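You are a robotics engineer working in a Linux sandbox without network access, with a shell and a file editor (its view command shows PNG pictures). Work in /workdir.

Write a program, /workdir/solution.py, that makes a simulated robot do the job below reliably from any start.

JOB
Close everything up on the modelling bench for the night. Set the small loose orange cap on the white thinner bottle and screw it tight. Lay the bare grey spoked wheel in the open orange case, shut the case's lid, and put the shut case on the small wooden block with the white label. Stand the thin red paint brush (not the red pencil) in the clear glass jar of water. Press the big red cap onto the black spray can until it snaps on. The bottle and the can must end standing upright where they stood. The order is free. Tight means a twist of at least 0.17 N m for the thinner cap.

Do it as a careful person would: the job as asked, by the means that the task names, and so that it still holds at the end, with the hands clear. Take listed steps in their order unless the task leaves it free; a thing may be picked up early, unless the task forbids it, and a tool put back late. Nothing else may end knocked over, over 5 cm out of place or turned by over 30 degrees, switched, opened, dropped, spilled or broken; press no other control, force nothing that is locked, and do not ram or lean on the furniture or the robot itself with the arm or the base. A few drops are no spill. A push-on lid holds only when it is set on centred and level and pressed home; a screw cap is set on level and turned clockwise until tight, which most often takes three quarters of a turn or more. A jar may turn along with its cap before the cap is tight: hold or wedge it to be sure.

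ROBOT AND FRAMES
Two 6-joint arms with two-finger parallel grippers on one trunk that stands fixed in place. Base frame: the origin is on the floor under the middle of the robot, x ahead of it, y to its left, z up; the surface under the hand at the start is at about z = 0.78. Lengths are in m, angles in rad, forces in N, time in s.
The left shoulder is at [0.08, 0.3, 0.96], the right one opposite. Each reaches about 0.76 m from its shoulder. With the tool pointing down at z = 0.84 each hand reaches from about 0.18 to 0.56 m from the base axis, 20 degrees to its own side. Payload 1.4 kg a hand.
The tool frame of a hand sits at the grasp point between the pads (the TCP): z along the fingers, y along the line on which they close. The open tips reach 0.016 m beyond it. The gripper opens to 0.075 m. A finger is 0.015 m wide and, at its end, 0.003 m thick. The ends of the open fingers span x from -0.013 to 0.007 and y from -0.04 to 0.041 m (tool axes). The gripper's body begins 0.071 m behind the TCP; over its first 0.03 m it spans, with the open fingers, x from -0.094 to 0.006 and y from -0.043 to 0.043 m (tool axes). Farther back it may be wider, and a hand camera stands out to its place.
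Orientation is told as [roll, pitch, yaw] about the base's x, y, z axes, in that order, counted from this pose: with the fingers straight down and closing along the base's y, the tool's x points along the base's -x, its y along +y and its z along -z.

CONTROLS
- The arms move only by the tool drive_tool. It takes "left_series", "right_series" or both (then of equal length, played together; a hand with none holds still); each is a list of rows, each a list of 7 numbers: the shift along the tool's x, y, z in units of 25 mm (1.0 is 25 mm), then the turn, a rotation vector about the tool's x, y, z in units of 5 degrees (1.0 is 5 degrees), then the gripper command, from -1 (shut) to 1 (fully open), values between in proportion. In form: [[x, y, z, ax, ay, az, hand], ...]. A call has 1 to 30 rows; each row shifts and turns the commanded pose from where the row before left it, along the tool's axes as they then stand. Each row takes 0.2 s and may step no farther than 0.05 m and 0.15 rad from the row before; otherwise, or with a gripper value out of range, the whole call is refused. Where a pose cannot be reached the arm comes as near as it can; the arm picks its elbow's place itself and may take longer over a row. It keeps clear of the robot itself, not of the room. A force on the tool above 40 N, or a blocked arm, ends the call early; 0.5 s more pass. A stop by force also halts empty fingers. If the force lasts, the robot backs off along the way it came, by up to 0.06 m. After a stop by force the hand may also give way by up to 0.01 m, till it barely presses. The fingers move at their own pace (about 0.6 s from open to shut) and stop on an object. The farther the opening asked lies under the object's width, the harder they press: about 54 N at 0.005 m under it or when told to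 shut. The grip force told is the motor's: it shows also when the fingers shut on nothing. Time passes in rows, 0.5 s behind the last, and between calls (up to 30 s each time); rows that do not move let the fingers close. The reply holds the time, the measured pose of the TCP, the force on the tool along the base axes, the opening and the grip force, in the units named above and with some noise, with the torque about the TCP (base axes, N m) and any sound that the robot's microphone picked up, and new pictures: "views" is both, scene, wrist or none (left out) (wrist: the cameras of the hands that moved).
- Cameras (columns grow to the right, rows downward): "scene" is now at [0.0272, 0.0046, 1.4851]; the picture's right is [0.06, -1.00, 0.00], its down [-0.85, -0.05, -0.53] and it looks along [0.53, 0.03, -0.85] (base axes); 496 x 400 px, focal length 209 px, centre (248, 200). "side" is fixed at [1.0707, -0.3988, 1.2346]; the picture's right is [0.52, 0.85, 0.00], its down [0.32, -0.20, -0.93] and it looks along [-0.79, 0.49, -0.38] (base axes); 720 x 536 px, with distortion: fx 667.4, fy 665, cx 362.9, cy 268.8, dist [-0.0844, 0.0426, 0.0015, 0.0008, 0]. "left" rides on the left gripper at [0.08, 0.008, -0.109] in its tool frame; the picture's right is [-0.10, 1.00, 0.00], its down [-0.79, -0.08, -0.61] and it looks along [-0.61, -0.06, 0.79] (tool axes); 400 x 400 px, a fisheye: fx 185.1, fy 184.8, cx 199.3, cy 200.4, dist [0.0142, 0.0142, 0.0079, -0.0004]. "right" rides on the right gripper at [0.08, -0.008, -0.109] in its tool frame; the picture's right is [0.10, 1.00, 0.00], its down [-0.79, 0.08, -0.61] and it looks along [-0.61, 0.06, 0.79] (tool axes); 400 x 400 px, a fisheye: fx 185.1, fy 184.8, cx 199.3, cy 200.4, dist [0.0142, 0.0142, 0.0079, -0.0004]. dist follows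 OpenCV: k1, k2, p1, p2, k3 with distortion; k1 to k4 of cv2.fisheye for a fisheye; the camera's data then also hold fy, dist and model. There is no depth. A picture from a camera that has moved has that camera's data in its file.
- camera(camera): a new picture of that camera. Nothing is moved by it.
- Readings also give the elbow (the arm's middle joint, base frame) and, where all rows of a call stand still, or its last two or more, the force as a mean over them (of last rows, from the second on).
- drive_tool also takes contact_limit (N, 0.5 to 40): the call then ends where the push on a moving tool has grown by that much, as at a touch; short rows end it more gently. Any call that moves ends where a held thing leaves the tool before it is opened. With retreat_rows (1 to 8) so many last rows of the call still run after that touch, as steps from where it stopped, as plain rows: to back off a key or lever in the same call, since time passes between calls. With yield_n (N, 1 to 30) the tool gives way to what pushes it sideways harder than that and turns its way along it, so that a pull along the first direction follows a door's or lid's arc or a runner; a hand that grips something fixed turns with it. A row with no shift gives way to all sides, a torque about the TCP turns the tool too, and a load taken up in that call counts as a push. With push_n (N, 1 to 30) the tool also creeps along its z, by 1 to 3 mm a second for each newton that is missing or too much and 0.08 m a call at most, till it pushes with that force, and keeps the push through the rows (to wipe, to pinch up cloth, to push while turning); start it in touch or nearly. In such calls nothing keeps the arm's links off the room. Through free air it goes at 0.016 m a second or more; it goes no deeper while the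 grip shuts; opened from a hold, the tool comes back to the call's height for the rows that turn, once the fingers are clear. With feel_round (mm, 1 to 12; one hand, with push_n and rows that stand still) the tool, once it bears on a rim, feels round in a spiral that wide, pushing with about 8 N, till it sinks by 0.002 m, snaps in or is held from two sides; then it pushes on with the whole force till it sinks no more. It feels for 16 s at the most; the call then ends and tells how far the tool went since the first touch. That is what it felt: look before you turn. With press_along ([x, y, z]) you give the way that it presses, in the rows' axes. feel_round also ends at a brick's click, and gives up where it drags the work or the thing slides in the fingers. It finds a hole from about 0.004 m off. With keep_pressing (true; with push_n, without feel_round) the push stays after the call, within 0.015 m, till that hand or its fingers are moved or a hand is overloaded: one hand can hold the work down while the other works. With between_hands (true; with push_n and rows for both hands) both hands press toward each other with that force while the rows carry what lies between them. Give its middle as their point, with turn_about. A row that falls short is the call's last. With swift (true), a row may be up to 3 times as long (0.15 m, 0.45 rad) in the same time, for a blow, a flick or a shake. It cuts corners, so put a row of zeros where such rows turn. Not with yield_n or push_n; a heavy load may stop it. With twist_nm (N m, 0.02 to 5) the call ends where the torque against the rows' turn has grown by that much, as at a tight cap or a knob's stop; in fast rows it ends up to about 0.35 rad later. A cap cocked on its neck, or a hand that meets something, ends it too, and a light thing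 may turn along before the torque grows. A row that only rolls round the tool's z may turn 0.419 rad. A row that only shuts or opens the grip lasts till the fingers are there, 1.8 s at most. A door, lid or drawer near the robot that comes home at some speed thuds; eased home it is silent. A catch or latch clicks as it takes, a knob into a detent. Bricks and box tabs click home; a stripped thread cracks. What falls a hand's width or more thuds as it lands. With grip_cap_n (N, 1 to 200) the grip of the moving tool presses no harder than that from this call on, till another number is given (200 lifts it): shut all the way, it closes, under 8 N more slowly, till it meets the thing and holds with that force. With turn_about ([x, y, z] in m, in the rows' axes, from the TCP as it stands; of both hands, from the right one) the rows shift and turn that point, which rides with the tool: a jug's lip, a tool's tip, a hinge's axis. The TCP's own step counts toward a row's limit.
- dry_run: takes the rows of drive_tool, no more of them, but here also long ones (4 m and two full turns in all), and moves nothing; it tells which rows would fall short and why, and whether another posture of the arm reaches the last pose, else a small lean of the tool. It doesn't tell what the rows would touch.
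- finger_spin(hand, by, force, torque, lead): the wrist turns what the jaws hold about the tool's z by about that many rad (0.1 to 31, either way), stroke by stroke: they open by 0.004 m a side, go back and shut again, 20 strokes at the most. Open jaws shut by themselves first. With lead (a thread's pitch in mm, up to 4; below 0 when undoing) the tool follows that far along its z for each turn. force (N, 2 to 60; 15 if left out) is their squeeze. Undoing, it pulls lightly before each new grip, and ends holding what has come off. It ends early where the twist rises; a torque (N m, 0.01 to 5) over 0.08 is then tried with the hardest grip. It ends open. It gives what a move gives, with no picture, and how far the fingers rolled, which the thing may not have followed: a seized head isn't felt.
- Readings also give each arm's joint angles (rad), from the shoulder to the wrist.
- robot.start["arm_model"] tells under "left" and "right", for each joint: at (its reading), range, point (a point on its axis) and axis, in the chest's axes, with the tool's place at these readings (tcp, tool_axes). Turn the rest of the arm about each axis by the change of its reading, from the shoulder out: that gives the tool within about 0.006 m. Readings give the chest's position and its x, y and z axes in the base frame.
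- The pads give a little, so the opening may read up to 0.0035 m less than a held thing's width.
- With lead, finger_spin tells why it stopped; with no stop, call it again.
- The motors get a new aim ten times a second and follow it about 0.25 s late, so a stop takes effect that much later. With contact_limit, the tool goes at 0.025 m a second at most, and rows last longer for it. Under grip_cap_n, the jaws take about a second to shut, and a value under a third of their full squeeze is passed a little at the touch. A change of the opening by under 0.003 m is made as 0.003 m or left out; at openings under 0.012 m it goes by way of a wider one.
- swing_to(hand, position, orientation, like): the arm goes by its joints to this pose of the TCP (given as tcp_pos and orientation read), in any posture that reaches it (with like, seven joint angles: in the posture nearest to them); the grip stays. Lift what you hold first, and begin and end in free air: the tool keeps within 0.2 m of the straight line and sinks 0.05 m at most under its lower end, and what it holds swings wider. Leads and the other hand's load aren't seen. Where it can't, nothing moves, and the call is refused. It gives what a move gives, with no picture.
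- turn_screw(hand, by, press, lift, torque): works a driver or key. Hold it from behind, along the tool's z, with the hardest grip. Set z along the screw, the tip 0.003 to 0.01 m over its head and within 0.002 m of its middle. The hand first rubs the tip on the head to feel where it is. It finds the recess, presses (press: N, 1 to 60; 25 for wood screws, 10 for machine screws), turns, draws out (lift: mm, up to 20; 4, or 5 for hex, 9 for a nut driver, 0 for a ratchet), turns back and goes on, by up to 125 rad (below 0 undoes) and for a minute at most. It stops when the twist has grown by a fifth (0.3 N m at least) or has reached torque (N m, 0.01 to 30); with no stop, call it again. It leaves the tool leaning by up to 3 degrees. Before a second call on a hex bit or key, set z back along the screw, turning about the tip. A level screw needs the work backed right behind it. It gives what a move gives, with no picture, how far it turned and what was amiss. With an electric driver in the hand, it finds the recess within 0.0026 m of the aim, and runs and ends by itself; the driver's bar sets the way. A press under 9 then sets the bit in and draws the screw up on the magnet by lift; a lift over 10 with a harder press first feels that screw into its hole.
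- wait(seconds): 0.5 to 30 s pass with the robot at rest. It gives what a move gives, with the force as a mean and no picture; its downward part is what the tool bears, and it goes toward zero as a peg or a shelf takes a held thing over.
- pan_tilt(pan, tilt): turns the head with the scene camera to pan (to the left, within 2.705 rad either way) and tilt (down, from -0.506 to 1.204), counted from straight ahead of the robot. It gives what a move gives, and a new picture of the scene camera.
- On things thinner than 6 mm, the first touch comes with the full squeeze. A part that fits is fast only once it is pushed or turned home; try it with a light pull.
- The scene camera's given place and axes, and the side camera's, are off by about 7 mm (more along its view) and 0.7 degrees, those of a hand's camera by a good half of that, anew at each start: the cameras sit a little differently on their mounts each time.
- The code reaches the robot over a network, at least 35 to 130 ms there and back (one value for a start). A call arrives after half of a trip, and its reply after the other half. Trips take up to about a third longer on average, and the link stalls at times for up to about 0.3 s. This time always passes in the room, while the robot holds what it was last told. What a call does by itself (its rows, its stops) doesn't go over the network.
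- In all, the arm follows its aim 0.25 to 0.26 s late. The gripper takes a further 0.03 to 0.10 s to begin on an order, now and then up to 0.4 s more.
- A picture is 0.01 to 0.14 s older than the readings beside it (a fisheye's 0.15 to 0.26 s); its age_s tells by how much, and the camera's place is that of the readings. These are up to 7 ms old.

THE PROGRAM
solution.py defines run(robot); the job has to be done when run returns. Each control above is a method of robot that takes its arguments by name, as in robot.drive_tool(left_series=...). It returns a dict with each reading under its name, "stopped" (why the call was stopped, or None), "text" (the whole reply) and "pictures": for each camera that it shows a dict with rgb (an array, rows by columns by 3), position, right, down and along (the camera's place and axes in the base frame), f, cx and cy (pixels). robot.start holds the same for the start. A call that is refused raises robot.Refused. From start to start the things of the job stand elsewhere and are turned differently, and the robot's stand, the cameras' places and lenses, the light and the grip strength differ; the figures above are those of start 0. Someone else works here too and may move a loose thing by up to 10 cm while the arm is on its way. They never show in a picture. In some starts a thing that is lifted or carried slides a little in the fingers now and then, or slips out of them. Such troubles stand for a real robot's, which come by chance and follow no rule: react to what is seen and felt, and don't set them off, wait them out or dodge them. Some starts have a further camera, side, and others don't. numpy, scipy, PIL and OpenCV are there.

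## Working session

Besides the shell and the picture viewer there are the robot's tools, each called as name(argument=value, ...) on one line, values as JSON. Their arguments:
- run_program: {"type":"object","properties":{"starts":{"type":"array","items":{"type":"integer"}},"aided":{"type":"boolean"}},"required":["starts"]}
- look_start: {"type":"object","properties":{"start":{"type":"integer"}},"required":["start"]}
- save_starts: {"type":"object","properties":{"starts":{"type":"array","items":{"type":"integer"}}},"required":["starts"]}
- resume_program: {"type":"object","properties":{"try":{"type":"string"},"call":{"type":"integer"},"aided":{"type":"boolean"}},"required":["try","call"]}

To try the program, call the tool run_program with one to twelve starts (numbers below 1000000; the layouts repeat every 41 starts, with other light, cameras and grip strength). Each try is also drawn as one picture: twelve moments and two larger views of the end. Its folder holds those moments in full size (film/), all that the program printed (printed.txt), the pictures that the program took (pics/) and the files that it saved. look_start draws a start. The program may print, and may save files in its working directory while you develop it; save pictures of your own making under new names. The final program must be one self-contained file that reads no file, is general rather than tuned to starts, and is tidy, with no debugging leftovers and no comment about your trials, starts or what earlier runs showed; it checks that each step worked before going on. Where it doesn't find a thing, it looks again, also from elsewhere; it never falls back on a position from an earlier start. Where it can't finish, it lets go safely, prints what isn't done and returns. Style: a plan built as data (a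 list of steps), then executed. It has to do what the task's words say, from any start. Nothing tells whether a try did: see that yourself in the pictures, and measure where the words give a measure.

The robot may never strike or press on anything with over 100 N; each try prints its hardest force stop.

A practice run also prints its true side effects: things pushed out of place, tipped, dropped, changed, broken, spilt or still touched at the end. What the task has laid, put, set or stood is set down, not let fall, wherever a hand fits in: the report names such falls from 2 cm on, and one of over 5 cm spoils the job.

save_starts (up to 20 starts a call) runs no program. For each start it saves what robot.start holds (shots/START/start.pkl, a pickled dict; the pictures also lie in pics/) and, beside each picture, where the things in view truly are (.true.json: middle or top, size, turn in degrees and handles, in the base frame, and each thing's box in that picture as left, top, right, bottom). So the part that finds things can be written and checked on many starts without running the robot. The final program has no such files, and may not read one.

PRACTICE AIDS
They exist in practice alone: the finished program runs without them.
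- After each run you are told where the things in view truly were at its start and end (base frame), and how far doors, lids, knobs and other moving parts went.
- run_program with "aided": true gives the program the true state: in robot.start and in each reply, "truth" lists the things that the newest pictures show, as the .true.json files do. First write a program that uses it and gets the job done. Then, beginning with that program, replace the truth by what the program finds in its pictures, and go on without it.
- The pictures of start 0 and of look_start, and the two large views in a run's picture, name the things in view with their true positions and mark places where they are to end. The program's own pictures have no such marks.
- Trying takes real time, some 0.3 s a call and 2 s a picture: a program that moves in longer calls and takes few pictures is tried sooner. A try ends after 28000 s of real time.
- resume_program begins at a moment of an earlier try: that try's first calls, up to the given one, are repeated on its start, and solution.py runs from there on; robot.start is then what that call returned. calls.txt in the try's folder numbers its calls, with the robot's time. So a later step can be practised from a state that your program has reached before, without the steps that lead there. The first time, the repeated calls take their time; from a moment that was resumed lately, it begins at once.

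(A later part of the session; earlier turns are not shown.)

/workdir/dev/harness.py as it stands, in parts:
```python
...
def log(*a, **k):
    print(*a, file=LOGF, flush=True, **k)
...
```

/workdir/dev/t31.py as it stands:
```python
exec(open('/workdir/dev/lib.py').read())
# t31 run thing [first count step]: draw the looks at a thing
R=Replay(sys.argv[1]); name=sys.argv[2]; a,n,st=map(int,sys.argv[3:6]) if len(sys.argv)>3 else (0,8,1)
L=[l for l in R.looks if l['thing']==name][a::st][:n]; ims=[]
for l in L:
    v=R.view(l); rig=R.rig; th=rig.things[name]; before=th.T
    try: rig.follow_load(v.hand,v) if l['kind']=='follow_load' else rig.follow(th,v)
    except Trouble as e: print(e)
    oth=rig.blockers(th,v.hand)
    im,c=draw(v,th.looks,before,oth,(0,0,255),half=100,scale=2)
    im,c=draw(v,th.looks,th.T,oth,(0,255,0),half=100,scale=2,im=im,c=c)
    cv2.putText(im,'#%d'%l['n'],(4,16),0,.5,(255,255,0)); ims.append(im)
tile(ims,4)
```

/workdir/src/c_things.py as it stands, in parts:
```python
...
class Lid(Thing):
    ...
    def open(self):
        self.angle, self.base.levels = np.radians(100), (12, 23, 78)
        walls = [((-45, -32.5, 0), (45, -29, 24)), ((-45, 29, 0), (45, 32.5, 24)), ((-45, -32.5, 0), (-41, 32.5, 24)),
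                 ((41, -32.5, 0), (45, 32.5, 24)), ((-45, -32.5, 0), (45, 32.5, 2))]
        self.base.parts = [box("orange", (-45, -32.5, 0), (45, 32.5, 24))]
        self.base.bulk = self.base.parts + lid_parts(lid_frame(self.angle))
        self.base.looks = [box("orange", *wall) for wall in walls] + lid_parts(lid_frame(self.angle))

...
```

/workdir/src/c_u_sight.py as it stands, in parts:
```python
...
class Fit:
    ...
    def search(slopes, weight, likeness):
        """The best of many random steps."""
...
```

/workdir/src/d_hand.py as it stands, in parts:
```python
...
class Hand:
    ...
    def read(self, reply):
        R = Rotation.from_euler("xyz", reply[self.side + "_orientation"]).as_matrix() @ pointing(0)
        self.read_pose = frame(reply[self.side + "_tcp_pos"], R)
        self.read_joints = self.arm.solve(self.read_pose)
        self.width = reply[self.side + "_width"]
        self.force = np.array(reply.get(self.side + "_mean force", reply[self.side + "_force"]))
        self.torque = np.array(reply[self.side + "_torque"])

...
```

```bash
cd /workdir && sed -n '210,300p' runs/025_start48/log.txt | cut -c1-170 | grep -v "^  #1[6-9][0-9] .* [lr] n2 .*pic"; echo; cut -c1-170 runs/025_start50/log.txt | sed -n '/===== screw/,$p' | sed -n '50,130p' | grep -n "twist\|STOP\|TROUBLE\| l n"; cat runs/025_start50/printed.txt | tail -20
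```

```text
  #153 t322  r n11 p[ 393 -128  918] F[-3 -1  0] w24.8 g54 STOP row 6 (right): the torque grew by the amount asked;   
  #154 t323  r n3 p[ 396 -128  918] F[-4 -2  0] w24.8 g54   
  #155 t324  r n1 p[ 396 -128  918] F[-3 -1  0] w24.8 g54   
  #156 t324  r n1 p[ 396 -128  918] F[-3 -1  0] w24.8 g54   
  #157 t325  r n1 p[ 396 -127  918] F[-3 -1  0] w24.8 g54   
   twist [0.23 0.21 0.23] 0.26 -0.21
  #158 t326  r n3 p[ 397 -128  918] F[6 1 0] w24.8 g54   
  #159 t327  r n1 p[ 397 -128  918] F[4 1 0] w24.8 g54   
  #160 t328  r n1 p[ 397 -128  918] F[5 1 0] w24.8 g54   
  #161 t329  r n1 p[ 397 -128  918] F[5 1 0] w24.8 g54   
   twist [0.26 0.27 0.24] 0.34 -0.15
  #162 t331  r n3 p[ 405 -134  914] F[5 0 0] w24.8 g54 STOP row 3 (left): the held thing left the tool;   
  #163 t333  r n3 p[ 405 -133  915] F[-3  0  0] w39.7 g0   
  #164 t334  r n1 p[ 398 -124  920] F[-6 -1 -1] w39.7 g0   
  #165 t334  r n2 p[ 399 -127  940] F[-1 -1 -2] w39.7 g0   
  #166 t336  r n4 p[ 417 -157  965] F[6 2 1] w39.7 g0   
  #167 t340  r n19 p[ 249 -580 1018] F[ 2 -4  4] w39.7 g0   
  #168 t344  l n12 p[463 -95 854] F[-5  2  2] w0.0 g41   
  #169 t345  l n4 p[461 -98 844] F[-4  5  4] w0.0 g42   
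  #170 t346  l n3 p[464 -98 848] F[-1  0 -2] w0.0 g42   
  #171 t347  l n3 p[ 463 -100  849] F[ 1  0 -3] w0.0 g41   
  #172 t349  l n3 p[467 -98 851] F[ 2 -1 -2] w0.0 g42   
  #173 t350  l n3 p[ 465 -101  852] F[ 0 -1  0] w0.0 g41   
  #174 t352  l n3 p[ 465 -102  852] F[ 1 -1 -1] w74.8 g0   
  #175 t354  l n9 p[439 -51 880] F[ 3 -4 -2] w74.8 g0   
TROUBLE stopped in row 3 (left hand): the held thing left the tool; the commanded pose is now the measured one
  #176 t355  l n2 p[439 -51 880] F[ 2 -3 -3] w74.8 g0   
  #177 t356  l n3 p[439 -51 880] F[ 2 -2 -2] w74.8 g0   
  #178 t358  l n5 p[437 -48 919] F[-2  0 -3] w74.8 g0   
  #179 t362  l n19 p[ 506  327 1145] F[ 0  0 -3] w74.8 g0   
  #180 t367  l n18 p[ 253  581 1034] F[2 1 2] w74.8 g0   
  #181 t370  l n11 p[ 407  280 1050] F[5 1 4] w74.8 g0   
  #183 t373  l n7 p[ 275  316 1066] F[ 1 -1  2] w74.8 g0   
  #185 t376  l n8 p[ 490  289 1063] F[-8  4 -6] w74.8 g0   
  #187 t379  l n8 p[ 462  234 1085] F[ 4 -2  3] w74.8 g0   
  #189 t382  l n5 p[ 410  210 1071] F[ 4 -1  3] w74.8 g0   
  #191 t386  l n12 p[ 306  146 1050] F[2 1 0] w74.8 g0   
  #193 t393  l n27 p[ 251  580 1025] F[-4 -5 -4] w74.8 g0   
  #194 t395  r n9 p[ 342 -343 1041] F[ 2 -2  2] w39.7 g0   
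  #196 t398  r n5 p[ 278 -288 1049] F[ 1 -2  2] w39.7 g0   
  #198 t401  r n7 p[ 428 -279 1048] F[-5 -3 -4] w39.7 g0   
  #200 t405  r n9 p[ 529 -260 1068] F[1 0 0] w39.7 g0   
  #201 t406  r n2 p[ 529 -260 1068] F[-4  1 -2] w39.7 g0   pic
  #202 t407  r n5 p[ 447 -222 1060] F[8 0 5] w39.7 g0   
  #203 t408  r n2 p[ 447 -222 1059] F[4 0 2] w39.7 g0   pic
  #204 t411  r n9 p[ 322 -190 1042] F[4 1 2] w39.7 g0   
  #205 t412  r n2 p[ 322 -190 1042] F[3 0 2] w39.7 g0   pic
  #206 t418  r n25 p[ 250 -579 1021] F[-1  3 -1] w39.7 g0   
  #207 t419 pan_tilt    pic
   open lid 0.16/1500
   open lid 0.16/1432
STOCK 13 views 33s|red cap e[ 0 -1 -3] (1.07)|case e[-2 -1 -1] yaw0 tilt0/2ON(1.06)|can e[-1 0 -1] (1.06)|orange cap e[-2 0 0] ON(1.05)|wheel NONEON(1.00)|bottle e[-2 0 0
===== screw the orange cap tight
screw plan 0.17 300.0 [0. 0. 0.] lean -13.0
  #208 t453  l n18 p[ 530  281 1048] F[3 0 4] w74.8 g0   
  #209 t457  l n17 p[363 -94 916] F[1 0 2] w74.8 g0   
  #210 t458  l n2 p[363 -93 916] F[1 0 2] w74.8 g0   pic
      =  orange cap e[-3  0  2] tilt0/0 sup 0.86/68 
  #211 t460  l n6 p[ 376 -109  875] F[-1  2  3] w74.8 g0   
  #212 t461  l n2 p[ 377 -112  876] F[-2  4  2] w74.8 g0   
  #213 t462  l n2 p[ 377 -112  877] F[-1  2  1] w74.8 g0   pic
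      =  orange cap e[-4  1  1] tilt0/0 sup 0.73/75 
  #214 t463  l n2 p[ 374 -110  873] F[ 2 -2  0] w74.8 g0   
  #215 t464  l n2 p[ 375 -110  876] F[ 2 -4 -2] w74.8 g0   
  #216 t465  l n2 p[ 375 -110  876] F[ 2 -2 -2] w74.8 g0   pic
      =  orange cap e[-5  3  0] tilt0/0 sup 0.73/77 
  #217 t466  l n5 p[ 392 -135  867] F[-4  5  2] w74.8 g0   
  #218 t468  l n2 p[ 389 -138  864] F[-2  4  2] w74.8 g0   
  #219 t468  l n2 p[ 389 -138  864] F[-2  3  1] w74.8 g0   pic
      =  orange cap e[-5  1  0] tilt0/0 sup 0.75/83 
  #220 t471  l n3 p[ 389 -138  862] F[-1  3  2] w39.7 g32   
  #221 t475  r n18 p[ 427 -178  951] F[6 0 3] w39.7 g0   
  #222 t476  r n2 p[ 426 -177  950] F[1 0 2] w39.7 g0   pic
      =  orange cap e[-2  2  0] tilt0/0 sup 0.88/96 
  #223 t478  r n6 p[ 415 -152  930] F[-1  0  1] w39.7 g0   
  #224 t479  r n2 p[ 413 -150  926] F[7 1 0] w39.7 g0   
  #225 t480  r n2 p[ 414 -151  928] F[ 0  0 -3] w39.7 g0   
  #226 t481  r n2 p[ 414 -150  928] F[-1  0 -2] w39.7 g0   pic
      =  orange cap e[-2  2  1] tilt0/0 sup 0.90/122 
  #227 t482  r n3 p[ 413 -149  909] F[3 0 1] w39.7 g0   
  #228 t484  r n2 p[ 412 -148  908] F[-4 -1  1] w39.7 g0   
  #229 t484  r n2 p[ 412 -148  908] F[-3 -1  0] w39.7 g0   pic

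21:  #165 t326  r n11 p[378 -33 914] F[-3  0  0] w24.6 g60 STOP row 4 (right): the torque grew by the amount asked;   
26:   twist [0.22 0.21 0.23] 0.25 -0.21
31:   twist [0.29 0.28 0.25] 0.33 -0.17
36:   twist [0.29 0.29 0.31] 0.42 -0.2
41:   twist [0.36 0.35 0.35] 0.44 -0.27
46:   twist [-0.04 -0.01 -0.01] -0.01 0.0
51:   twist [0.01 0.   0.03] 0.04 -0.02
56:   twist [0.12 0.14 0.15] 0.2 -0.09
57:  #194 t354  r n3 p[386 -35 917] F[ 6 -1  3] w24.6 g59 STOP row 3 (left): the held thing left the tool;   
63:  #200 t364  l n2 p[384  -8 823] F[ 2  0 -2] w0.0 g46   
64:  #201 t365  l n2 p[385  -8 825] F[ 0  0 -2] w0.0 g46   
65:  #202 t366  l n2 p[384 -10 826] F[-1  2  0] w0.0 g46   
66:  #203 t367  l n2 p[385 -12 828] F[-1  2  1] w0.0 g46   
67:  #204 t369  l n3 p[386 -14 830] F[-1  2  2] w75.1 g0   
68:  #205 t371  l n9 p[356  40 857] F[ 4 -3 -5] w75.1 g0   
69:TROUBLE stopped in row 3 (left hand): the held thing left the tool; the commanded pose is now the measured one
70:  #206 t372  l n2 p[356  40 857] F[ 2 -2 -2] w75.1 g0   
71:  #207 t374  l n3 p[356  40 857] F[ 2 -2 -2] w75.1 g0   
72:  #208 t375  l n5 p[355  42 905] F[ 0 -1 -4] w75.1 g0   
73:  #209 t381  l n27 p[ 249  583 1022] F[2 3 3] w75.1 g0   
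74:  #210 t384  l n10 p[ 350  308 1040] F[1 2 0] w75.1 g0   
75:  #211 t385  l n2 p[ 350  308 1040] F[2 1 1] w75.1 g0   pic
76:  #212 t386  l n4 p[ 318  348 1043] F[ 2 -2  4] w75.1 g0   
77:  #213 t388  l n2 p[ 318  348 1043] F[2 0 2] w75.1 g0   pic
78:  #214 t390  l n7 p[ 406  284 1048] F[-7  5 -6] w75.1 g0   
79:  #215 t391  l n2 p[ 407  283 1048] F[-4  3 -3] w75.1 g0   pic
80:  #216 t393  l n10 p[ 525  250 1058] F[-6 -1 -2] w75.1 g0   
81:  #217 t394  l n2 p[ 525  250 1058] F[-5  0 -3] w75.1 g0   pic
Trouble in the step to screw the orange cap tight: stopped in row 3 (left hand): the held thing left the tool; the commanded pose is now the measured one
```

```bash
cd /workdir && for r in runs/024_* runs/025_*; do echo -n "$r "; sed -n '/===== screw/,$p' $r/log.txt | grep -m1 "screw plan" | tr '\n' ' '; sed -n '/===== screw/,$p' $r/log.txt | grep " l n3 .*g3[0-9]" | head -1 | cut -c1-80; done; sed -n '300,425p' runs/025_start48/log.txt | cut -c1-150 | grep "twist\|STOP\|TROUBLE\| l n"; cat src/a_geom.py | sed -n '60,139p'
```

```text
runs/024_start41 screw plan 0.21 290.0 [0. 0. 0.] lean -13.0   #119 t245  l n3 p[ 428 -218  845] F[-2  3  1] w43.2 g30   
runs/024_start47 screw plan 3.22 350.0 [-0.06 -0.01  0.01] lean -13.0 runs/024_start53 screw plan 1.75 310.0 [-0.09 -0.02  0.01] lean -13.0   #129 t269  l n3 p[ 452 -108  853] F[-1  2  2] w42.6 g33   
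runs/024_start56 screw plan 1.40 330.0 [0. 0. 0.] lean -9.0   #111 t243  l n3 p[ 382 -106  856] F[-1  2  1] w43.2 g35   
runs/024_start59 screw plan 1.84 300.0 [-0.08  0.03  0.01] lean -17.0   #149 t275  l n3 p[ 482 -276  853] F[-3  4  1] w42.5 g32   
runs/024_start63 screw plan 0.18 300.0 [0. 0. 0.] lean -17.0   #122 t246  l n3 p[ 369 -242  854] F[-3  4  2] w42.2 g34   
runs/024_start70 screw plan 1.63 330.0 [-0.06 -0.01  0.01] lean -9.0   #116 t257  l n3 p[415 -93 852] F[-2  3  1] w43.2 g30   
runs/024_start77 screw plan 3.58 320.0 [-0.12 -0.02  0.01] lean -17.0   #122 t248  l n3 p[ 532 -200  849] F[-2  2  1] w42.3 g34   
runs/025_start42 screw plan 0.58 320.0 [0. 0. 0.] lean -9.0   #104 t230  l n3 p[ 402 -155  874] F[-1  2  1] w42.6 g32   
runs/025_start43 screw plan 2.46 320.0 [-0.12 -0.02  0.01] lean -17.0   #173 t340  l n3 p[472 -79 850] F[0 0 1] w42.7 g35   
runs/025_start44 screw plan 2.06 0.0 [-0.09 -0.02  0.01] lean -9.0   #314 t571  l n3 p[ 453 -164  863] F[-1  0  0] w43.3 g32   
runs/025_start45 screw plan 1.31 300.0 [0. 0. 0.] lean -13.0   #113 t250  l n3 p[429 -84 844] F[ 1 -1  0] w42.1 g31   
runs/025_start46 screw plan 11.55 250.0 [-0.09 -0.08  0.01] lean -25.0 runs/025_start47 screw plan 0.54 300.0 [0. 0. 0.] lean -21.0   #142 t292  l n3 p[398 -94 864] F[-1  1  2] w42.5 g31   
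runs/025_start48 screw plan 1.75 300.0 [-0.09 -0.02  0.01] lean -13.0   #109 t243  l n3 p[ 469 -104  863] F[0 0 2] w41.6 g32   
runs/025_start49 screw plan 2.02 290.0 [-0.08  0.03  0.01] lean -17.0   #101 t224  l n3 p[ 504 -192  846] F[-3  4  1] w42.3 g33   
runs/025_start50 screw plan 0.30 300.0 [0. 0. 0.] lean -21.0   #122 t251  l n3 p[385 -12 828] F[-1  1  2] w40.6 g32   
runs/025_start51 screw plan 1.92 320.0 [-0.06  0.02  0.01] lean -13.0   #125 t292  l n3 p[392 -99 845] F[-1  2  1] w42.5 g31   
runs/025_start52 screw plan 2.25 330.0 [-0.12 -0.02  0.01] lean -21.0   #139 t268  l n3 p[ 464 -182  864] F[-2  3  1] w42.2 g33   
runs/025_start64 screw plan 0.25 290.0 [0. 0. 0.] lean -17.0   #133 t275  l n3 p[ 405 -150  854] F[-2  3  1] w42.8 g33   
  #232 t489  r n12 p[ 413 -155  909] F[-6 -2 -1] w24.8 g54 STOP row 3 (right): the torque grew by the amount asked;   
   twist [0.   0.03 0.02] 0.05 0.01
   twist [0.01 0.03 0.  ] 0.05 0.05
   twist [ 0.01 -0.01 -0.  ] 0.05 0.06
   twist [0.01 0.01 0.01] 0.06 0.03
   twist [-0.01  0.    0.01] 0.05 0.04
   twist [0.   0.01 0.01] 0.05 0.04
   twist [0.01 0.03 0.01] 0.06 0.04
   twist [0.01 0.04 0.04] 0.08 0.01
   twist [0.05 0.05 0.04] 0.06 -0.02
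   twist [0.02 0.04 0.03] 0.08 0.02
   twist [0.03 0.05 0.03] 0.09 0.02
   twist [0.01 0.04 0.02] 0.06 0.02
   twist [0.04 0.03 0.04] 0.06 -0.02
   twist [0.04 0.02 0.02] 0.06 0.02
   twist [0.03 0.07 0.03] 0.06 0.0
   twist [0.07 0.02 0.04] 0.05 -0.02
   twist [0.06 0.04 0.02] 0.05 0.02
   twist [0.01 0.01 0.06] 0.09 -0.02
  #332 t601  l n2 p[ 389 -138  863] F[ 0  1 -2] w0.0 g18   
  #333 t603  l n3 p[ 390 -139  867] F[ 1  0 -2] w75.1 g0   
  #334 t605  l n8 p[363 -87 895] F[ 2 -3 -2] w75.1 g0   
TROUBLE the cap is not between the fingers


def shifted(T, by):
    return frame(by) @ T


def pointing(yaw, tilt=0.0):
    """Tool axes: fingers down, leaning by tilt toward the heading yaw, closing across it."""
    return spin(2, yaw) @ spin(1, np.pi - np.asarray(tilt))


def between(A, B, steps):
    """Poses on the straight way from A to B, without A."""
    s = np.arange(1, steps + 1)[:, None] / steps
    turn = rotvec(A[:3, :3].T @ B[:3, :3])
    return frame(A[:3, 3] + s * (B[:3, 3] - A[:3, 3]), A[:3, :3] @ rot(s * turn))


def gap(A, B):
    """Distance and angle between two poses."""
    return np.linalg.norm(A[:3, 3] - B[:3, 3]), np.linalg.norm(rotvec(A[:3, :3].T @ B[:3, :3]))


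# ---------------------------------------------------------------- the arm's kinematics

class Arm:
    """Closed-form kinematics. Joints: swivel, shoulder, elbow, wrist pitch, wrist sway, roll."""

    def __init__(self, start, side):
        model = start["arm_model"][side]
        used = [0, 1, 3, 4, 5, 6]
        at, point = np.array(model["at"])[used], np.array(model["point"])[used]
        axes, tcp = np.array(model["tool_axes"]).T, np.array(model["tcp"])
        wrist = point[5] + axes[:, 2] * np.dot(point[4] - point[5], axes[:, 2])
        fore = point[3] - point[2]
        self.foot = np.r_[point[0, :2], point[1, 2]] + start["chest position"]
        self.offset = np.linalg.norm((point[1] - point[0])[:2])
        self.lengths = [np.linalg.norm(v) for v in (point[2] - point[1], fore, wrist - point[3])]
        self.crank = np.arctan2(np.linalg.norm(fore[:2]), fore[2]) - at[1] - at[2]
        self.tcp = axes.T @ (tcp - wrist) * [1, 0, 1]
        self.limits = np.array(model["range"])[used]
        self.limits[0] = [-2.0, 2.0]
        self.limits[4] -= np.pi / 2

    def links(self, q):
        """The tool's pose, and the places of shoulder, elbow, pitch joint, wrist centre and wrist motor."""
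        q = np.asarray(q, float)
        swivel = spin(2, q[..., 0])
        pitch = q[..., 1] + q[..., 2] + q[..., 3]
        places = [self.foot + self.offset * swivel[..., 0]]
        for length, a in zip(self.lengths, (q[..., 1], q[..., 1] + q[..., 2] + self.crank, pitch)):
            places.append(places[-1] + length * (np.sin(a)[..., None] * swivel[..., 0] + np.cos(a)[..., None] * UP))
        wrist = swivel @ spin(1, pitch)
        R = wrist @ spin(0, q[..., 4]) @ spin(2, q[..., 5])
        return frame(places[-1] + R @ self.tcp, R), np.stack(places + [places[-1] - 0.042 * wrist[..., 0]], -2)

    def forward(self, q):
        return self.links(q)[0]

    def solve(self, T):
        """Joint angles for tool poses; not-a-number where the arm is too short."""
        R = T[..., :3, :3]
        w = T[..., :3, 3] - R @ self.tcp - self.foot
        swivel = np.arctan2(w[..., 1], w[..., 0])
        M = spin(2, -swivel) @ R
        pitch = np.arctan2(M[..., 0, 2], M[..., 2, 2]) % (2 * np.pi)
        upper, fore, drop = self.lengths
        r = np.hypot(w[..., 0], w[..., 1]) - self.offset - drop * np.sin(pitch)
        z = w[..., 2] - drop * np.cos(pitch)
        c = (r * r + z * z - upper ** 2 - fore ** 2) / (2 * upper * fore)
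        bend = np.arccos(np.where(np.abs(c) < 1, c, np.nan))
        shoulder = np.arctan2(r, z) - np.arctan2(fore * np.sin(bend), upper + fore * np.cos(bend))
        elbow = bend - self.crank
        return np.stack([swivel, shoulder, elbow, pitch - shoulder - elbow,
                         -np.arcsin(np.clip(M[..., 1, 2], -1, 1)), np.arctan2(M[..., 1, 0], M[..., 1, 1])], -1)

    def slack(self, q):
        """How far joint angles keep from the limits and from the outstretched elbow."""
        room = np.minimum(q - self.limits[:, 0], self.limits[:, 1] - q).min(-1)
        return np.nan_to_num(np.minimum(room, (q[..., 2] + self.crank - 0.25) / 2), nan=-1.0)
```

```bash
cd /workdir && grep -n "=====\|TROUBLE\|CRASH\|^plan" runs/025_start44/log.txt | cut -c1-160; sed -n '/===== stand the brush/,$p' runs/025_start44/log.txt | cut -c1-170 | head -60
```

```text
15:===== set the orange cap on the bottle
16:plan orange cap 1.10 right q [ 7. 41. 90. 48.  1. 66.] [15. 41. 66. 72.  1. 74.]
169:TROUBLE the cap does not go over the bottle's rim
207:===== set the orange cap on the bottle
208:plan orange cap 1.07 right q [ 7. 42. 89. 48.  1. 66.] [15. 41. 66. 73.  1. 74.]
341:===== lay the wheel in the case
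342:plan wheel 2.26 right q [ 14.   4. 148.   5. -10. -25.] [ 36.  21. 124.  19. -20. -53.]
343:plan wheel 2.26 right q [ 14.   4. 148.   5. -10. -25.] [ 36.  21. 124.  19. -20. -53.]
378:===== shut the case
394:===== put the case on the block
395:plan case 0.71 right q [ 43.  19. 127.  10.  20.  37.] [33. 51. 71. 29. 12. 20.]
440:===== screw the orange cap tight
563:===== press the red cap onto the can
564:plan red cap 0.27 left q [ 4. 38. 92. 42. 35. 82.] [-21.   8. 101.  31.  -0.  -1.]
623:===== stand the brush in the jar
624:plan brush 0.41 left q [  4.  21. 123.  32.   1. -81.] [ -7.  45.  91. -39.  23.   4.]
625:plan brush 0.41 left q [  4.  21. 123.  32.   1. -81.] [ -7.  45.  91. -39.  23.   4.]
649:TROUBLE the brush does not sit right in the fingers
688:===== stand the brush in the jar
689:plan brush 0.45 left q [  4.  23. 121.  33.   1. -81.] [ -7.  45.  91. -39.  23.   4.]
690:plan brush 0.45 left q [  4.  23. 121.  33.   1. -81.] [ -7.  45.  91. -39.  23.   4.]
709:TROUBLE the brush does not sit right in the fingers
748:===== stand the brush in the jar
749:plan brush 0.42 left q [  5.  20. 124.  31.   1. -84.] [ -7.  45.  91. -39.  23.   4.]
750:plan brush 0.42 left q [  5.  20. 124.  31.   1. -84.] [ -7.  45.  91. -39.  23.   4.]
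763:CRASH n self.drive({hand: hand.straight(T, stride)}, **options)
===== stand the brush in the jar
plan brush 0.41 left q [  4.  21. 123.  32.   1. -81.] [ -7.  45.  91. -39.  23.   4.]
plan brush 0.41 left q [  4.  21. 123.  32.   1. -81.] [ -7.  45.  91. -39.  23.   4.]
  #453 t787  l n12 p[379 276 852] F[0 0 1] w30.3 g0   
  #454 t788  l n2 p[379 276 852] F[1 0 1] w30.3 g0   pic
      =  brush e[-1  0  0] yaw0 tilt0/0 sup 0.79/330 
  #455 t790  l n4 p[381 280 823] F[0 0 1] w30.3 g0   
  #456 t791  l n2 p[380 280 821] F[0 1 2] w30.3 g0   
  #457 t792  l n2 p[380 280 821] F[0 0 2] w30.3 g0   pic
      =  brush e[-1  2 -1] yaw1 tilt0/0 sup 0.77/388 
  #458 t793  l n2 p[379 283 820] F[-4 -1 -1] w30.3 g0   
  #459 t794  l n2 p[381 282 821] F[ 3  0 -2] w30.3 g0   
  #460 t795  l n2 p[381 282 821] F[ 3  0 -1] w30.3 g0   pic
      =  brush e[ 0  2 -1] yaw1 tilt0/0 sup 0.78/387 
  #461 t797  l n7 p[382 281 802] F[ 2 -1  3] w30.3 g0   
  #462 t798  l n3 p[384 281 804] F[1 0 2] w0.0 g38   
  #463 t800  l n4 p[384 281 819] F[ 1  0 -3] w0.0 g38   
  #464 t801  l n2 p[384 281 819] F[ 1  0 -2] w0.0 g38   pic
      = held brush e[-1  2 12] yaw0 tilt2/150 sup 0.78/324 0.82/310 
  #465 t802  l n3 p[384 281 854] F[ 4  1 -2] w0.0 g38   
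  #466 t808  l n25 p[615 190 932] F[2 0 3] w0.0 g38   
  #467 t809  l n2 p[615 189 931] F[-1  0  2] w0.0 g38   pic
      =  jar e[-2 -1 -3] tilt0/0 sup 0.45/157 
  #468 t812  l n8 p[ 705  155 1048] F[0 0 2] w0.0 g37   
  #469 t813  l n2 p[ 705  155 1048] F[-2  0  1] w0.0 g37   pic
      = held brush e[337 -82 194] yaw-115 tilt80/150 sup 0.11/326 0.10/325 
TROUBLE the brush does not sit right in the fingers
  #470 t814  l n2 p[ 705  155 1047] F[-1 -1  1] w0.0 g38   
  #471 t815  l n5 p[ 705  156 1096] F[-4  0 -4] w0.0 g38   
  #472 t821  l n23 p[ 589  266 1178] F[6 0 4] w0.0 g38   
  #473 t826  l n22 p[379 281 835] F[ 0 -1  2] w0.0 g38   
  #474 t829  l n10 p[378 281 803] F[0 0 2] w0.0 g38   
  #475 t830  l n3 p[378 281 803] F[0 1 2] w15.2 g0   
  #476 t832  l n4 p[377 281 831] F[ 0  1 -2] w15.2 g0   
  #477 t835  l n12 p[ 249  580 1018] F[ 0 -1 -3] w15.2 g0   
  #478 t838  l n11 p[ 395  267 1049] F[ 0  0 -2] w15.2 g0   
  #479 t839  l n2 p[ 395  267 1049] F[2 0 0] w15.2 g0   pic
  #480 t840  l n4 p[ 319  286 1064] F[2 1 4] w15.2 g0   
  #481 t841  l n2 p[ 319  286 1064] F[2 1 3] w15.2 g0   pic
  #482 t843  l n4 p[ 451  304 1060] F[-6  1 -5] w15.2 g0   
  #483 t844  l n2 p[ 451  304 1060] F[-4  2 -3] w15.2 g0   pic
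  #484 t846  l n6 p[ 522  278 1086] F[-8  0 -5] w15.2 g0   
  #485 t847  l n2 p[ 522  278 1086] F[-5 -1 -4] w15.2 g0   pic
  #486 t848  l n5 p[ 386  195 1075] F[5 0 3] w15.2 g0   
  #487 t849  l n2 p[ 386  195 1074] F[3 0 3] w15.2 g0   pic
  #488 t852  l n8 p[ 339  199 1048] F[0 1 0] w15.2 g0   
  #489 t853  l n2 p[ 339  199 1048] F[-1  1 -1] w15.2 g0   pic
  #490 t858  l n22 p[ 249  580 1020] F[-3 -3 -4] w15.2 g0   
  #491 t860  r n8 p[ 378 -376 1044] F[ 4 -1  2] w39.6 g0   
  #492 t861  r n2 p[ 378 -376 1044] F[ 3 -2  2] w39.6 g0   pic
  #493 t863  r n5 p[ 332 -290 1055] F[ 1 -2  1] w39.6 g0   
  #494 t864  r n2 p[ 332 -290 1055] F[ 2 -1  2] w39.6 g0   pic
  #495 t866  r n8 p[ 431 -304 1053] F[-6 -3 -5] w39.6 g0   
  #496 t868  r n2 p[ 431 -304 1053] F[-4 -3 -3] w39.6 g0   pic
  #497 t870  r n8 p[ 547 -228 1074] F[-2  1 -1] w39.6 g0   
  #498 t871  r n2 p[ 547 -228 1074] F[-4  0 -2] w39.6 g0   pic
  #499 t873  r n7 p[ 416 -208 1065] F[4 1 4] w39.6 g0   
  #500 t874  r n2 p[ 415 -209 1065] F[4 1 2] w39.6 g0   pic
  #501 t876  r n7 p[ 309 -140 1043] F[-2 -2 -2] w39.6 g0   
  #502 t877  r n2 p[ 309 -140 1043] F[-1 -2  0] w39.6 g0   pic
```

```bash
cd /workdir && sed -n '/===== stand the brush/,$p' runs/025_start49/log.txt | cut -c1-170 | head -75; sed -n '/===== stand the brush/,$p' runs/025_start64/log.txt | cut -c1-170 | head -30
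```

```text
===== stand the brush in the jar
plan brush 3.90 right q [ 61.  64.  47.  65. -13. -72.] [ 33.  85.  42. -50.   3.  -3.]
plan brush 3.90 right q [ 61.  64.  47.  65. -13. -72.] [ 33.  85.  42. -50.   3.  -3.]
  #230 t425  r n16 p[ 493 -262  998] F[-11  -1  -5] w29.7 g0   
  #231 t429  r n16 p[317 143 848] F[-5 -9 -1] w29.7 g0   
  #232 t430  r n2 p[316 144 848] F[-4 -7 -1] w29.7 g0   pic
      =  brush e[-3  4 -1] yaw0 tilt0/0 sup 0.85/320 
  #233 t431  r n5 p[314 149 817] F[0 0 1] w29.7 g0   
  #234 t432  r n2 p[309 144 800] F[4 7 1] w29.7 g0   
  #235 t434  r n3 p[314 150 819] F[1 1 0] w29.7 g0   
  #236 t435  r n2 p[314 149 815] F[2 3 0] w29.7 g0   
  #237 t436  r n2 p[310 144 807] F[ 5  7 -1] w29.7 g0   
  #238 t436  r n2 p[310 144 807] F[ 4  7 -1] w29.7 g0   pic
      =  brush e[-6  8 -2] yaw0 tilt0/0 sup 0.82/372 
  #239 t438  r n2 p[313 156 824] F[-3 -4  1] w29.7 g0   
  #240 t439  r n3 p[311 153 813] F[2 2 0] w29.7 g0   
  #241 t440  r n2 p[307 149 810] F[4 6 0] w29.7 g0   
  #242 t441  r n2 p[305 150 810] F[ 0 -1 -1] w29.7 g0   
  #243 t442  r n2 p[305 150 810] F[ 0  0 -1] w29.7 g0   pic
      =  brush e[-9 11 -2] yaw0 tilt0/0 sup 0.84/374 
  #244 t443  r n2 p[307 156 813] F[2 3 0] w29.7 g0   
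  #245 t444  r n2 p[304 154 811] F[0 0 1] w29.7 g0   
  #246 t445  r n2 p[304 154 811] F[-1 -2  1] w29.7 g0   pic
      =  brush e[-10  11  -2] yaw0 tilt0/0 sup 0.83/377 
  #247 t447  r n6 p[307 156 800] F[3 7 3] w29.9 g0   
  #248 t448  r n3 p[306 156 800] F[0 0 2] w3.0 g57   
  #249 t449  r n4 p[307 158 815] F[-1 -2 -1] w3.0 g57   
  #250 t450  r n2 p[307 158 815] F[-2 -4 -1] w3.0 g57   pic
      = held brush e[-9 10  2] yaw0 tilt1/0 sup 0.81/296 0.79/290 
TROUBLE the right arm does not reach there
  #251 t451  r n2 p[307 158 815] F[-2 -3 -1] w3.0 g57   
  #252 t452  r n2 p[309 161 836] F[-3 -4 -1] w3.0 g57   
  #253 t455  r n12 p[335  95 821] F[ 3  5 -1] w3.0 g57   
  #254 t458  r n8 p[334  95 799] F[1 0 3] w3.0 g57   
  #255 t459  r n3 p[334  95 798] F[1 0 3] w18.2 g0   
  #256 t460  r n4 p[335  94 822] F[-4 -5 -2] w18.2 g0   
  #257 t464  r n16 p[ 482 -305  980] F[8 0 2] w18.2 g0   
  #258 t468  r n16 p[ 249 -580 1019] F[ 3 -4  3] w18.2 g0   
  #259 t470  l n9 p[ 317  341 1047] F[3 1 2] w75.0 g0   
  #260 t472  l n2 p[ 317  341 1047] F[3 1 2] w75.0 g0   pic
  #261 t473  l n6 p[ 314  302 1053] F[ 1 -1  2] w75.0 g0   
  #262 t474  l n2 p[ 314  302 1053] F[ 2 -1  2] w75.0 g0   pic
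  #263 t476  l n6 p[ 485  277 1049] F[-7  4 -5] w75.0 g0   
  #264 t477  l n2 p[ 485  277 1049] F[-5  2 -3] w75.0 g0   pic
  #265 t479  l n7 p[ 471  248 1067] F[9 0 6] w75.0 g0   
  #266 t480  l n2 p[ 471  249 1066] F[5 0 3] w75.0 g0   pic
  #267 t481  l n1 p[ 448  270 1059] F[7 0 5] w75.0 g0   
  #268 t482  l n2 p[ 448  270 1059] F[4 0 3] w75.0 g0   pic
  #269 t485  l n12 p[ 337  191 1044] F[ 3 -1  2] w75.0 g0   
  #270 t486  l n2 p[ 336  191 1044] F[ 3 -1  2] w75.0 g0   pic
  #271 t492  l n25 p[ 247  581 1024] F[-2 -4 -1] w75.0 g0   
  #272 t494  r n9 p[ 392 -341 1037] F[ 2 -2  0] w18.2 g0   
  #273 t495  r n2 p[ 392 -340 1037] F[ 3 -1  1] w18.2 g0   pic
  #274 t497  r n6 p[ 278 -312 1048] F[3 1 5] w18.2 g0   
  #275 t498  r n2 p[ 278 -312 1048] F[2 1 2] w18.2 g0   pic
  #276 t500  r n7 p[ 457 -316 1046] F[-8 -2 -5] w18.2 g0   
  #277 t501  r n2 p[ 457 -316 1046] F[-5 -1 -3] w18.2 g0   pic
  #278 t503  r n7 p[ 469 -276 1066] F[7 0 4] w18.2 g0   
  #279 t504  r n2 p[ 469 -276 1066] F[4 1 3] w18.2 g0   pic
  #280 t506  r n7 p[ 412 -154 1056] F[1 0 1] w18.2 g0   
  #281 t507  r n2 p[ 412 -154 1056] F[-2 -1 -2] w18.2 g0   pic
  #282 t509  r n8 p[ 347 -144 1041] F[3 1 2] w18.2 g0   
  #283 t510  r n2 p[ 347 -144 1041] F[4 2 2] w18.2 g0   pic
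  #284 t516  r n24 p[ 248 -581 1019] F[-3  4 -5] w18.2 g0   
  #285 t517 pan_tilt    pic
   open lid 0.25/1656
   open lid 0.25/1656
STOCK 13 views 27s|red cap e[1 2 0] ON(1.10)|case e[ 0 1 -2] yaw2 tilt0/2ON(1.04)|can e[ 1 2 -2] (1.02)|orange cap e[ 1 2 -1] ON(1.04)|wheel NONEON(1.03)|bottle e[ 1 2 -1
===== stand the brush in the jar
  #286 t550  r n28 p[605  17 943] F[-11  -5  -2] w18.2 g0   
  #287 t551  r n2 p[605  18 943] F[-7 -3 -1] w18.2 g0   pic
      =  jar e[2 5 1] tilt0/0 sup 0.50/141 
  #288 t552  r n2 p[605  18 943] F[-6 -3 -1] w18.2 g0   pic
   standing brush 0.16 175
TROUBLE the brush does not stand in the jar
===== stand the brush in the jar
TROUBLE no way to carry the brush
  #248 t449  l n10 p[ 390  324 1044] F[ 1  0 -1] w75.0 g0   
  #249 t450  l n2 p[ 390  324 1044] F[3 0 2] w75.0 g0   pic
  #250 t451  l n4 p[ 316  340 1056] F[1 0 2] w75.0 g0   
  #251 t452  l n2 p[ 316  340 1056] F[ 1 -1  2] w75.0 g0   pic
  #252 t454  l n6 p[ 426  282 1058] F[-6  4 -4] w75.0 g0   
  #253 t455  l n2 p[ 426  282 1058] F[-3  3 -3] w75.0 g0   pic
  #254 t457  l n8 p[ 512  286 1073] F[-1  0 -1] w75.0 g0   
  #255 t458  l n2 p[ 512  286 1073] F[ 1 -1 -1] w75.0 g0   pic
  #256 t460  l n7 p[ 426  202 1064] F[ 0  1 -3] w75.0 g0   
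  #257 t461  l n2 p[ 426  202 1064] F[ 0  1 -2] w75.0 g0   pic
  #258 t464  l n10 p[ 304  128 1047] F[ 4 -2  2] w75.0 g0   
  #259 t465  l n2 p[ 304  128 1047] F[ 2 -1  1] w75.0 g0   pic
  #260 t470  l n24 p[ 250  580 1021] F[-3 -6 -5] w75.0 g0   
  #261 t472  r n9 p[ 396 -317 1039] F[-1  0 -3] w39.7 g0   
  #262 t473  r n2 p[ 396 -316 1039] F[ 0  0 -2] w39.7 g0   pic
  #263 t475  r n5 p[ 334 -341 1052] F[2 2 4] w39.7 g0   
  #264 t476  r n2 p[ 334 -341 1052] F[1 1 2] w39.7 g0   pic
  #265 t478  r n5 p[ 472 -274 1044] F[-7 -3 -4] w39.7 g0   
  #266 t478  r n2 p[ 472 -274 1044] F[-5 -2 -3] w39.7 g0   pic
  #267 t480  r n6 p[ 460 -217 1071] F[2 0 2] w39.7 g0   
  #268 t481  r n2 p[ 460 -217 1071] F[3 1 3] w39.7 g0   pic
  #269 t483  r n6 p[ 417 -213 1062] F[0 1 0] w39.7 g0   
  #270 t484  r n2 p[ 417 -213 1062] F[-2  0 -2] w39.7 g0   pic
  #271 t486  r n6 p[ 353 -152 1040] F[ 1 -1  0] w39.7 g0   
  #272 t487  r n2 p[ 353 -152 1040] F[-2 -2 -2] w39.7 g0   pic
  #273 t491  r n20 p[ 250 -579 1019] F[-2  2 -1] w39.7 g0   
  #274 t492 pan_tilt    pic
   open lid 0.20/1345
```

```bash
cd /workdir && sed -n '1,206p' runs/025_start44/log.txt | cut -c1-170 | sed -n '12,100p'
```

```text
  #12 t30  l n14 p[ 248  581 1020] F[-3 -5 -4] w75.1 g0 r n14 p[ 249 -582 1018] F[-3  5 -4] w75.1 g0   
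  #13 t32 pan_tilt    pic
STOCK 19 views 28s|red cap e[-2 0 -2] (1.08)|case e[0 0 0] yaw0 (1.17)|can e[-1 1 -1] (1.27)|orange cap e[-1 1 -1] (1.14)|wheel e[0 1 1] (1.04)|bottle e[ 0 2 -1] (1.37)|b
===== set the orange cap on the bottle
plan orange cap 1.10 right q [ 7. 41. 90. 48.  1. 66.] [15. 41. 66. 72.  1. 74.]
  #14 t65  r n15 p[ 456 -214  851] F[-5  0  0] w50.0 g0   
  #15 t66  r n2 p[ 456 -214  851] F[-2  0  1] w50.0 g0   pic
      =  orange cap e[ 0  3 -1] tilt0/0 sup 0.90/103 
  #16 t68  r n4 p[ 459 -214  825] F[0 0 3] w50.0 g0   
  #17 t69  r n2 p[ 457 -214  822] F[-2 -1  1] w50.0 g0   
  #18 t70  r n2 p[ 457 -214  823] F[-1  0  0] w50.0 g0   
  #19 t71  r n2 p[ 457 -214  823] F[-2 -1 -1] w50.0 g0   
  #20 t72  r n2 p[ 457 -214  823] F[-2  0 -1] w50.0 g0   
  #21 t73  r n2 p[ 458 -214  823] F[-1  0 -1] w50.0 g0   pic
      =  orange cap e[1 3 0] tilt0/0 sup 0.91/118 
  #22 t74  r n3 p[ 458 -215  802] F[0 0 3] w50.0 g0   
  #23 t76  r n2 p[ 458 -215  802] F[0 0 1] w50.0 g0   pic
      =  orange cap e[ 0  3 -1] tilt0/0 sup 0.89/132 
  #24 t77  r n3 p[ 458 -215  802] F[2 0 1] w24.8 g56   
  #25 t78  r n4 p[ 457 -215  815] F[-2  0 -3] w24.8 g56   
  #26 t79  r n2 p[ 457 -215  815] F[ 0  0 -2] w24.8 g56   pic
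      = held orange cap e[1 3 0] tilt1/0 sup 0.88/54 0.90/54 
  #27 t81  r n3 p[ 456 -215  849] F[-1  1 -2] w24.8 g56   
  #28 t84  r n12 p[ 461 -134  953] F[-3 -3 -1] w24.8 g56   
  #29 t85  r n2 p[ 461 -135  952] F[-1 -1  1] w24.8 g56   pic
      = held orange cap e[ 1  3 -1] tilt25/26 sup 0.83/51 0.84/51 
      =  bottle e[0 4 2] tilt0/0 sup 0.63/249 
  #30 t86  r n3 p[ 462 -133  932] F[-2 -1  1] w24.8 g56   
  #31 t87  r n2 p[ 463 -132  929] F[-2 -1  1] w24.8 g56   
  #32 t88  r n2 p[ 463 -132  929] F[0 0 1] w24.8 g56   pic
      = held orange cap e[ 0  3 -1] tilt24/26 sup 0.68/52 0.71/52 
      =  bottle e[0 5 1] tilt0/0 sup 0.64/245 
  #33 t90  r n2 p[ 462 -133  921] F[3 1 2] w24.8 g56   
  #34 t90  r n2 p[ 463 -134  920] F[-4 -3 -1] w24.8 g56   
  #35 t92  r n2 p[ 463 -134  920] F[-4 -2  0] w24.8 g55   pic
      = held orange cap e[ 1  2 -1] tilt25/26 sup 0.80/54 0.81/53 
      =  bottle e[0 5 1] tilt0/0 sup 0.65/232 
  #36 t93  r n2 p[ 462 -132  920] F[-4 -3 -1] w24.8 g56   
  #37 t94  r n2 p[ 462 -132  920] F[-3 -2 -1] w24.8 g56   pic
      = held orange cap e[ 1  3 -1] tilt25/26 sup 0.80/51 0.82/51 
      =  bottle e[0 5 1] tilt0/0 sup 0.66/228 
  #38 t98  r n20 p[ 470 -144  918] F[3 0 4] w24.8 g56   
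  #39 t100  r n2 p[ 470 -144  918] F[4 1 4] w24.8 g56   pic
      = held orange cap e[ 0  3 -1] tilt1/1 sup 0.92/54 0.92/54 
      =  bottle e[2 3 2] tilt0/0 sup 0.67/146 
  #40 t101  r n4 p[ 470 -147  934] F[-7 -2 -2] w24.8 g56   
  #41 t104  r n11 p[ 462 -134  930] F[-3 -3 -2] w24.8 g56   
  #42 t105  r n2 p[ 463 -135  930] F[-1  0 -1] w24.8 g56   
  #43 t106  r n2 p[ 464 -134  931] F[-4 -3 -2] w24.8 g56   
  #44 t107  r n2 p[ 464 -133  930] F[-10  -6  -4] w24.8 g56   
  #45 t108  r n2 p[ 464 -133  929] F[3 2 0] w24.8 g56   
  #46 t109  r n2 p[ 464 -133  929] F[4 2 0] w24.8 g56   pic
      = held orange cap e[0 3 0] tilt24/26 sup 0.70/52 0.72/55 
      =  bottle e[0 5 2] tilt0/0 sup 0.63/248 
  #47 t110  r n2 p[ 462 -134  919] F[7 3 2] w24.8 g56   
  #48 t112  r n2 p[ 462 -133  920] F[ 3  1 -1] w24.8 g56   
  #49 t113  r n2 p[ 462 -133  920] F[3 1 0] w24.8 g56   pic
      = held orange cap e[1 3 0] tilt26/27 sup 0.78/54 0.79/53 
      =  bottle e[0 5 1] tilt0/0 sup 0.65/231 
  #50 t114  r n2 p[ 461 -132  921] F[-2 -2 -2] w24.8 g57   
  #51 t115  r n2 p[ 462 -132  923] F[-1 -1 -2] w24.8 g56   
  #52 t116  r n2 p[ 462 -131  921] F[2 1 1] w24.8 g56   
  #53 t117  r n2 p[ 462 -131  921] F[2 1 1] w24.8 g56   pic
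      = held orange cap e[ 1  2 -1] tilt25/26 sup 0.80/54 0.83/53 
      =  bottle e[0 5 1] tilt0/0 sup 0.66/229 
  #54 t122  r n20 p[ 469 -144  918] F[6 1 4] w24.8 g56   
  #55 t123  r n2 p[ 469 -144  918] F[5 1 4] w24.8 g56   pic
      = held orange cap e[ 1  3 -1] tilt1/1 sup 0.92/51 0.93/51 
      =  bottle e[3 2 2] tilt0/1 sup 0.65/143 
  #56 t124  r n4 p[ 470 -146  935] F[0 0 0] w24.8 g56   
  #57 t127  r n11 p[ 463 -134  933] F[9 4 2] w24.8 g56   
  #58 t128  r n2 p[ 462 -133  932] F[-8 -6 -2] w24.8 g56   
  #59 t129  r n2 p[ 465 -132  933] F[-2 -1  0] w24.8 g56   
  #60 t131  r n2 p[ 462 -134  928] F[3 2 0] w24.8 g56   
  #61 t132  r n2 p[ 463 -134  928] F[ 4  2 -2] w24.8 g56   
  #62 t133  r n2 p[ 463 -134  928] F[ 1  0 -1] w24.8 g56   pic
      = held orange cap e[1 4 0] tilt25/26 sup 0.71/54 0.73/55 
      =  bottle e[1 5 2] tilt0/0 sup 0.63/246 
  #63 t134  r n2 p[ 462 -134  923] F[6 3 1] w24.8 g56   
  #64 t135  r n2 p[ 463 -135  923] F[-2 -1  1] w24.8 g56   
  #65 t136  r n2 p[ 462 -133  922] F[-8 -6 -2] w24.8 g56   
  #66 t137  r n2 p[ 464 -133  921] F[-5 -4 -2] w24.8 g56   
  #67 t138  r n2 p[ 464 -133  922] F[4 1 0] w24.8 g56   
  #68 t139  r n2 p[ 464 -133  922] F[3 2 0] w24.8 g56   pic
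      = held orange cap e[ 1  3 -1] tilt25/26 sup 0.82/54 0.84/53 
      =  bottle e[0 5 1] tilt0/0 sup 0.64/235 
  #69 t140  r n2 p[ 461 -132  920] F[4 3 0] w24.8 g56   
  #70 t141  r n2 p[ 460 -132  922] F[ 0 -1  0] w24.8 g56   
  #71 t142  r n2 p[ 460 -131  922] F[-4 -2 -3] w24.8 g56   
```

```bash
cd /workdir && cat > dev/t41.py <<'EOF'
import re,glob,sys,numpy as np
np.set_printoptions(precision=1,suppress=True)
for f in sorted(sum([glob.glob(f'/workdir/runs/{n}_*/log.txt') for n in sys.argv[1:]],[])):
    L=open(f).read().split('\n'); step=''
    for i,l in enumerate(L):
        if l.startswith('====='): step=l
        if 'set the orange' in step and re.search(r' [lr] n(20|2[1-9]) .*w2[45]',l) and '=  bottle' in L[i-1]+L[i-2]+L[i-3]+L[i-4]+L[i-5]:
            v=lambda s,k: np.array(re.search(k+r'\[([^\]]*)\]',s).group(1).split(),float)
            j=max(k for k in range(i) if '=  bottle' in L[k]); p0=v(L[max(k for k in range(i) if ' p[' in L[k])],'p'); p1=v(l,'p')
            d=(p1-p0)[:2]; d/=np.linalg.norm(d); e=v(L[j],'e')-v(L[j-1],'e')
            ok='w4' in L[i+4]
            print(f.split('/')[3],'x %.1f y %.1f z %.1f'%(e[:2]@d,e[1]*d[0]-e[0]*d[1],e[2]),'dz',p1[2]-p0[2],'move %.0f'%np.linalg.norm((p1-p0)[:2]),'OK' if ok else 'fail',L[j].split('sup')[1])
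EOF
python3 dev/t41.py 023 024 025
```

```text
023_start0 x -1.0 y -0.0 z 0.0 dz -8.0 move 11 OK  0.56/234 0.56/234 
023_start15 x 3.6 y 0.1 z -2.0 dz 0.0 move 15 OK  0.44/248 0.44/248 
024_start41 x -2.2 y 0.0 z 2.0 dz -9.0 move 11 OK  0.76/232 
024_start47 x -3.2 y -0.1 z 3.0 dz -9.0 move 15 OK  0.63/229 
024_start53 x 0.0 y 0.0 z 1.0 dz -2.0 move 10 OK  0.51/271 
024_start56 x 0.0 y 0.0 z 1.0 dz -3.0 move 14 OK  0.47/248 
024_start59 x 1.0 y -0.2 z 3.0 dz -2.0 move 15 OK  0.81/192 
024_start63 x -1.0 y 0.3 z 1.0 dz -10.0 move 15 OK  0.74/222 
024_start70 x -2.2 y 0.2 z 2.0 dz 6.0 move 15 fail  0.46/258 
024_start70 x 0.0 y 0.0 z 1.0 dz -3.0 move 11 OK  0.46/264 
024_start77 x 0.8 y -1.2 z 1.0 dz -5.0 move 22 fail  0.62/317 
024_start77 x 1.0 y -0.2 z 0.0 dz -14.0 move 19 OK  0.63/317 
025_start42 x -2.8 y -0.4 z 3.0 dz -9.0 move 14 OK  0.78/215 
025_start43 x 0.0 y 0.0 z 0.0 dz -5.0 move 14 OK  0.51/285 
025_start44 x -2.2 y 0.3 z 2.0 dz -2.0 move 14 fail  0.66/228 
025_start44 x -3.1 y 0.5 z 2.0 dz -3.0 move 15 fail  0.66/229 
025_start44 x -2.7 y -0.8 z 3.0 dz -3.0 move 15 fail  0.65/228 
025_start44 x -2.6 y -1.1 z 2.0 dz -4.0 move 14 fail  0.67/228 
025_start44 x -2.2 y 0.2 z 2.0 dz -3.0 move 15 fail  0.67/227 
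025_start44 x -2.2 y 0.3 z 2.0 dz -3.0 move 16 fail  0.66/231 
025_start44 x -2.2 y 0.3 z 3.0 dz -3.0 move 18 fail  0.66/225 
025_start44 x -2.2 y 0.3 z 1.0 dz -4.0 move 16 fail  0.66/228 
025_start44 x -2.2 y 0.3 z 2.0 dz -3.0 move 14 fail  0.65/232 
025_start44 x -2.2 y 0.1 z 2.0 dz -10.0 move 15 OK  0.67/224 
025_start45 x 1.4 y 0.3 z 0.0 dz -5.0 move 17 OK  0.58/250 
025_start46 x 0.0 y 0.0 z 1.0 dz -6.0 move 15 OK  0.70/210 
025_start47 x -3.0 y 1.0 z 2.0 dz -11.0 move 15 OK  0.69/223 
025_start48 x -1.2 y -0.7 z 1.0 dz -3.0 move 12 OK  0.55/289 
025_start49 x 1.1 y 0.9 z 1.0 dz -4.0 move 14 OK  0.63/250 
025_start50 x 0.0 y 0.0 z 0.0 dz -12.0 move 16 OK  0.69/220 
025_start51 x -0.5 y -0.9 z 0.0 dz -1.0 move 12 OK  0.44/251 
025_start52 x -0.9 y 0.3 z 1.0 dz -10.0 move 16 OK  0.65/245 
025_start64 x 2.0 y -0.3 z 0.0 dz -10.0 move 13 OK  0.57/209 
```

```bash
cd /workdir && python3 dev/t31.py 025_start44 bottle 0 4 1 && cp view/a.png view/b.png && python3 dev/t31.py 025_start44 brush 1 8 1
```

```text
the brush does not sit right in the fingers
the brush does not sit right in the fingers
```

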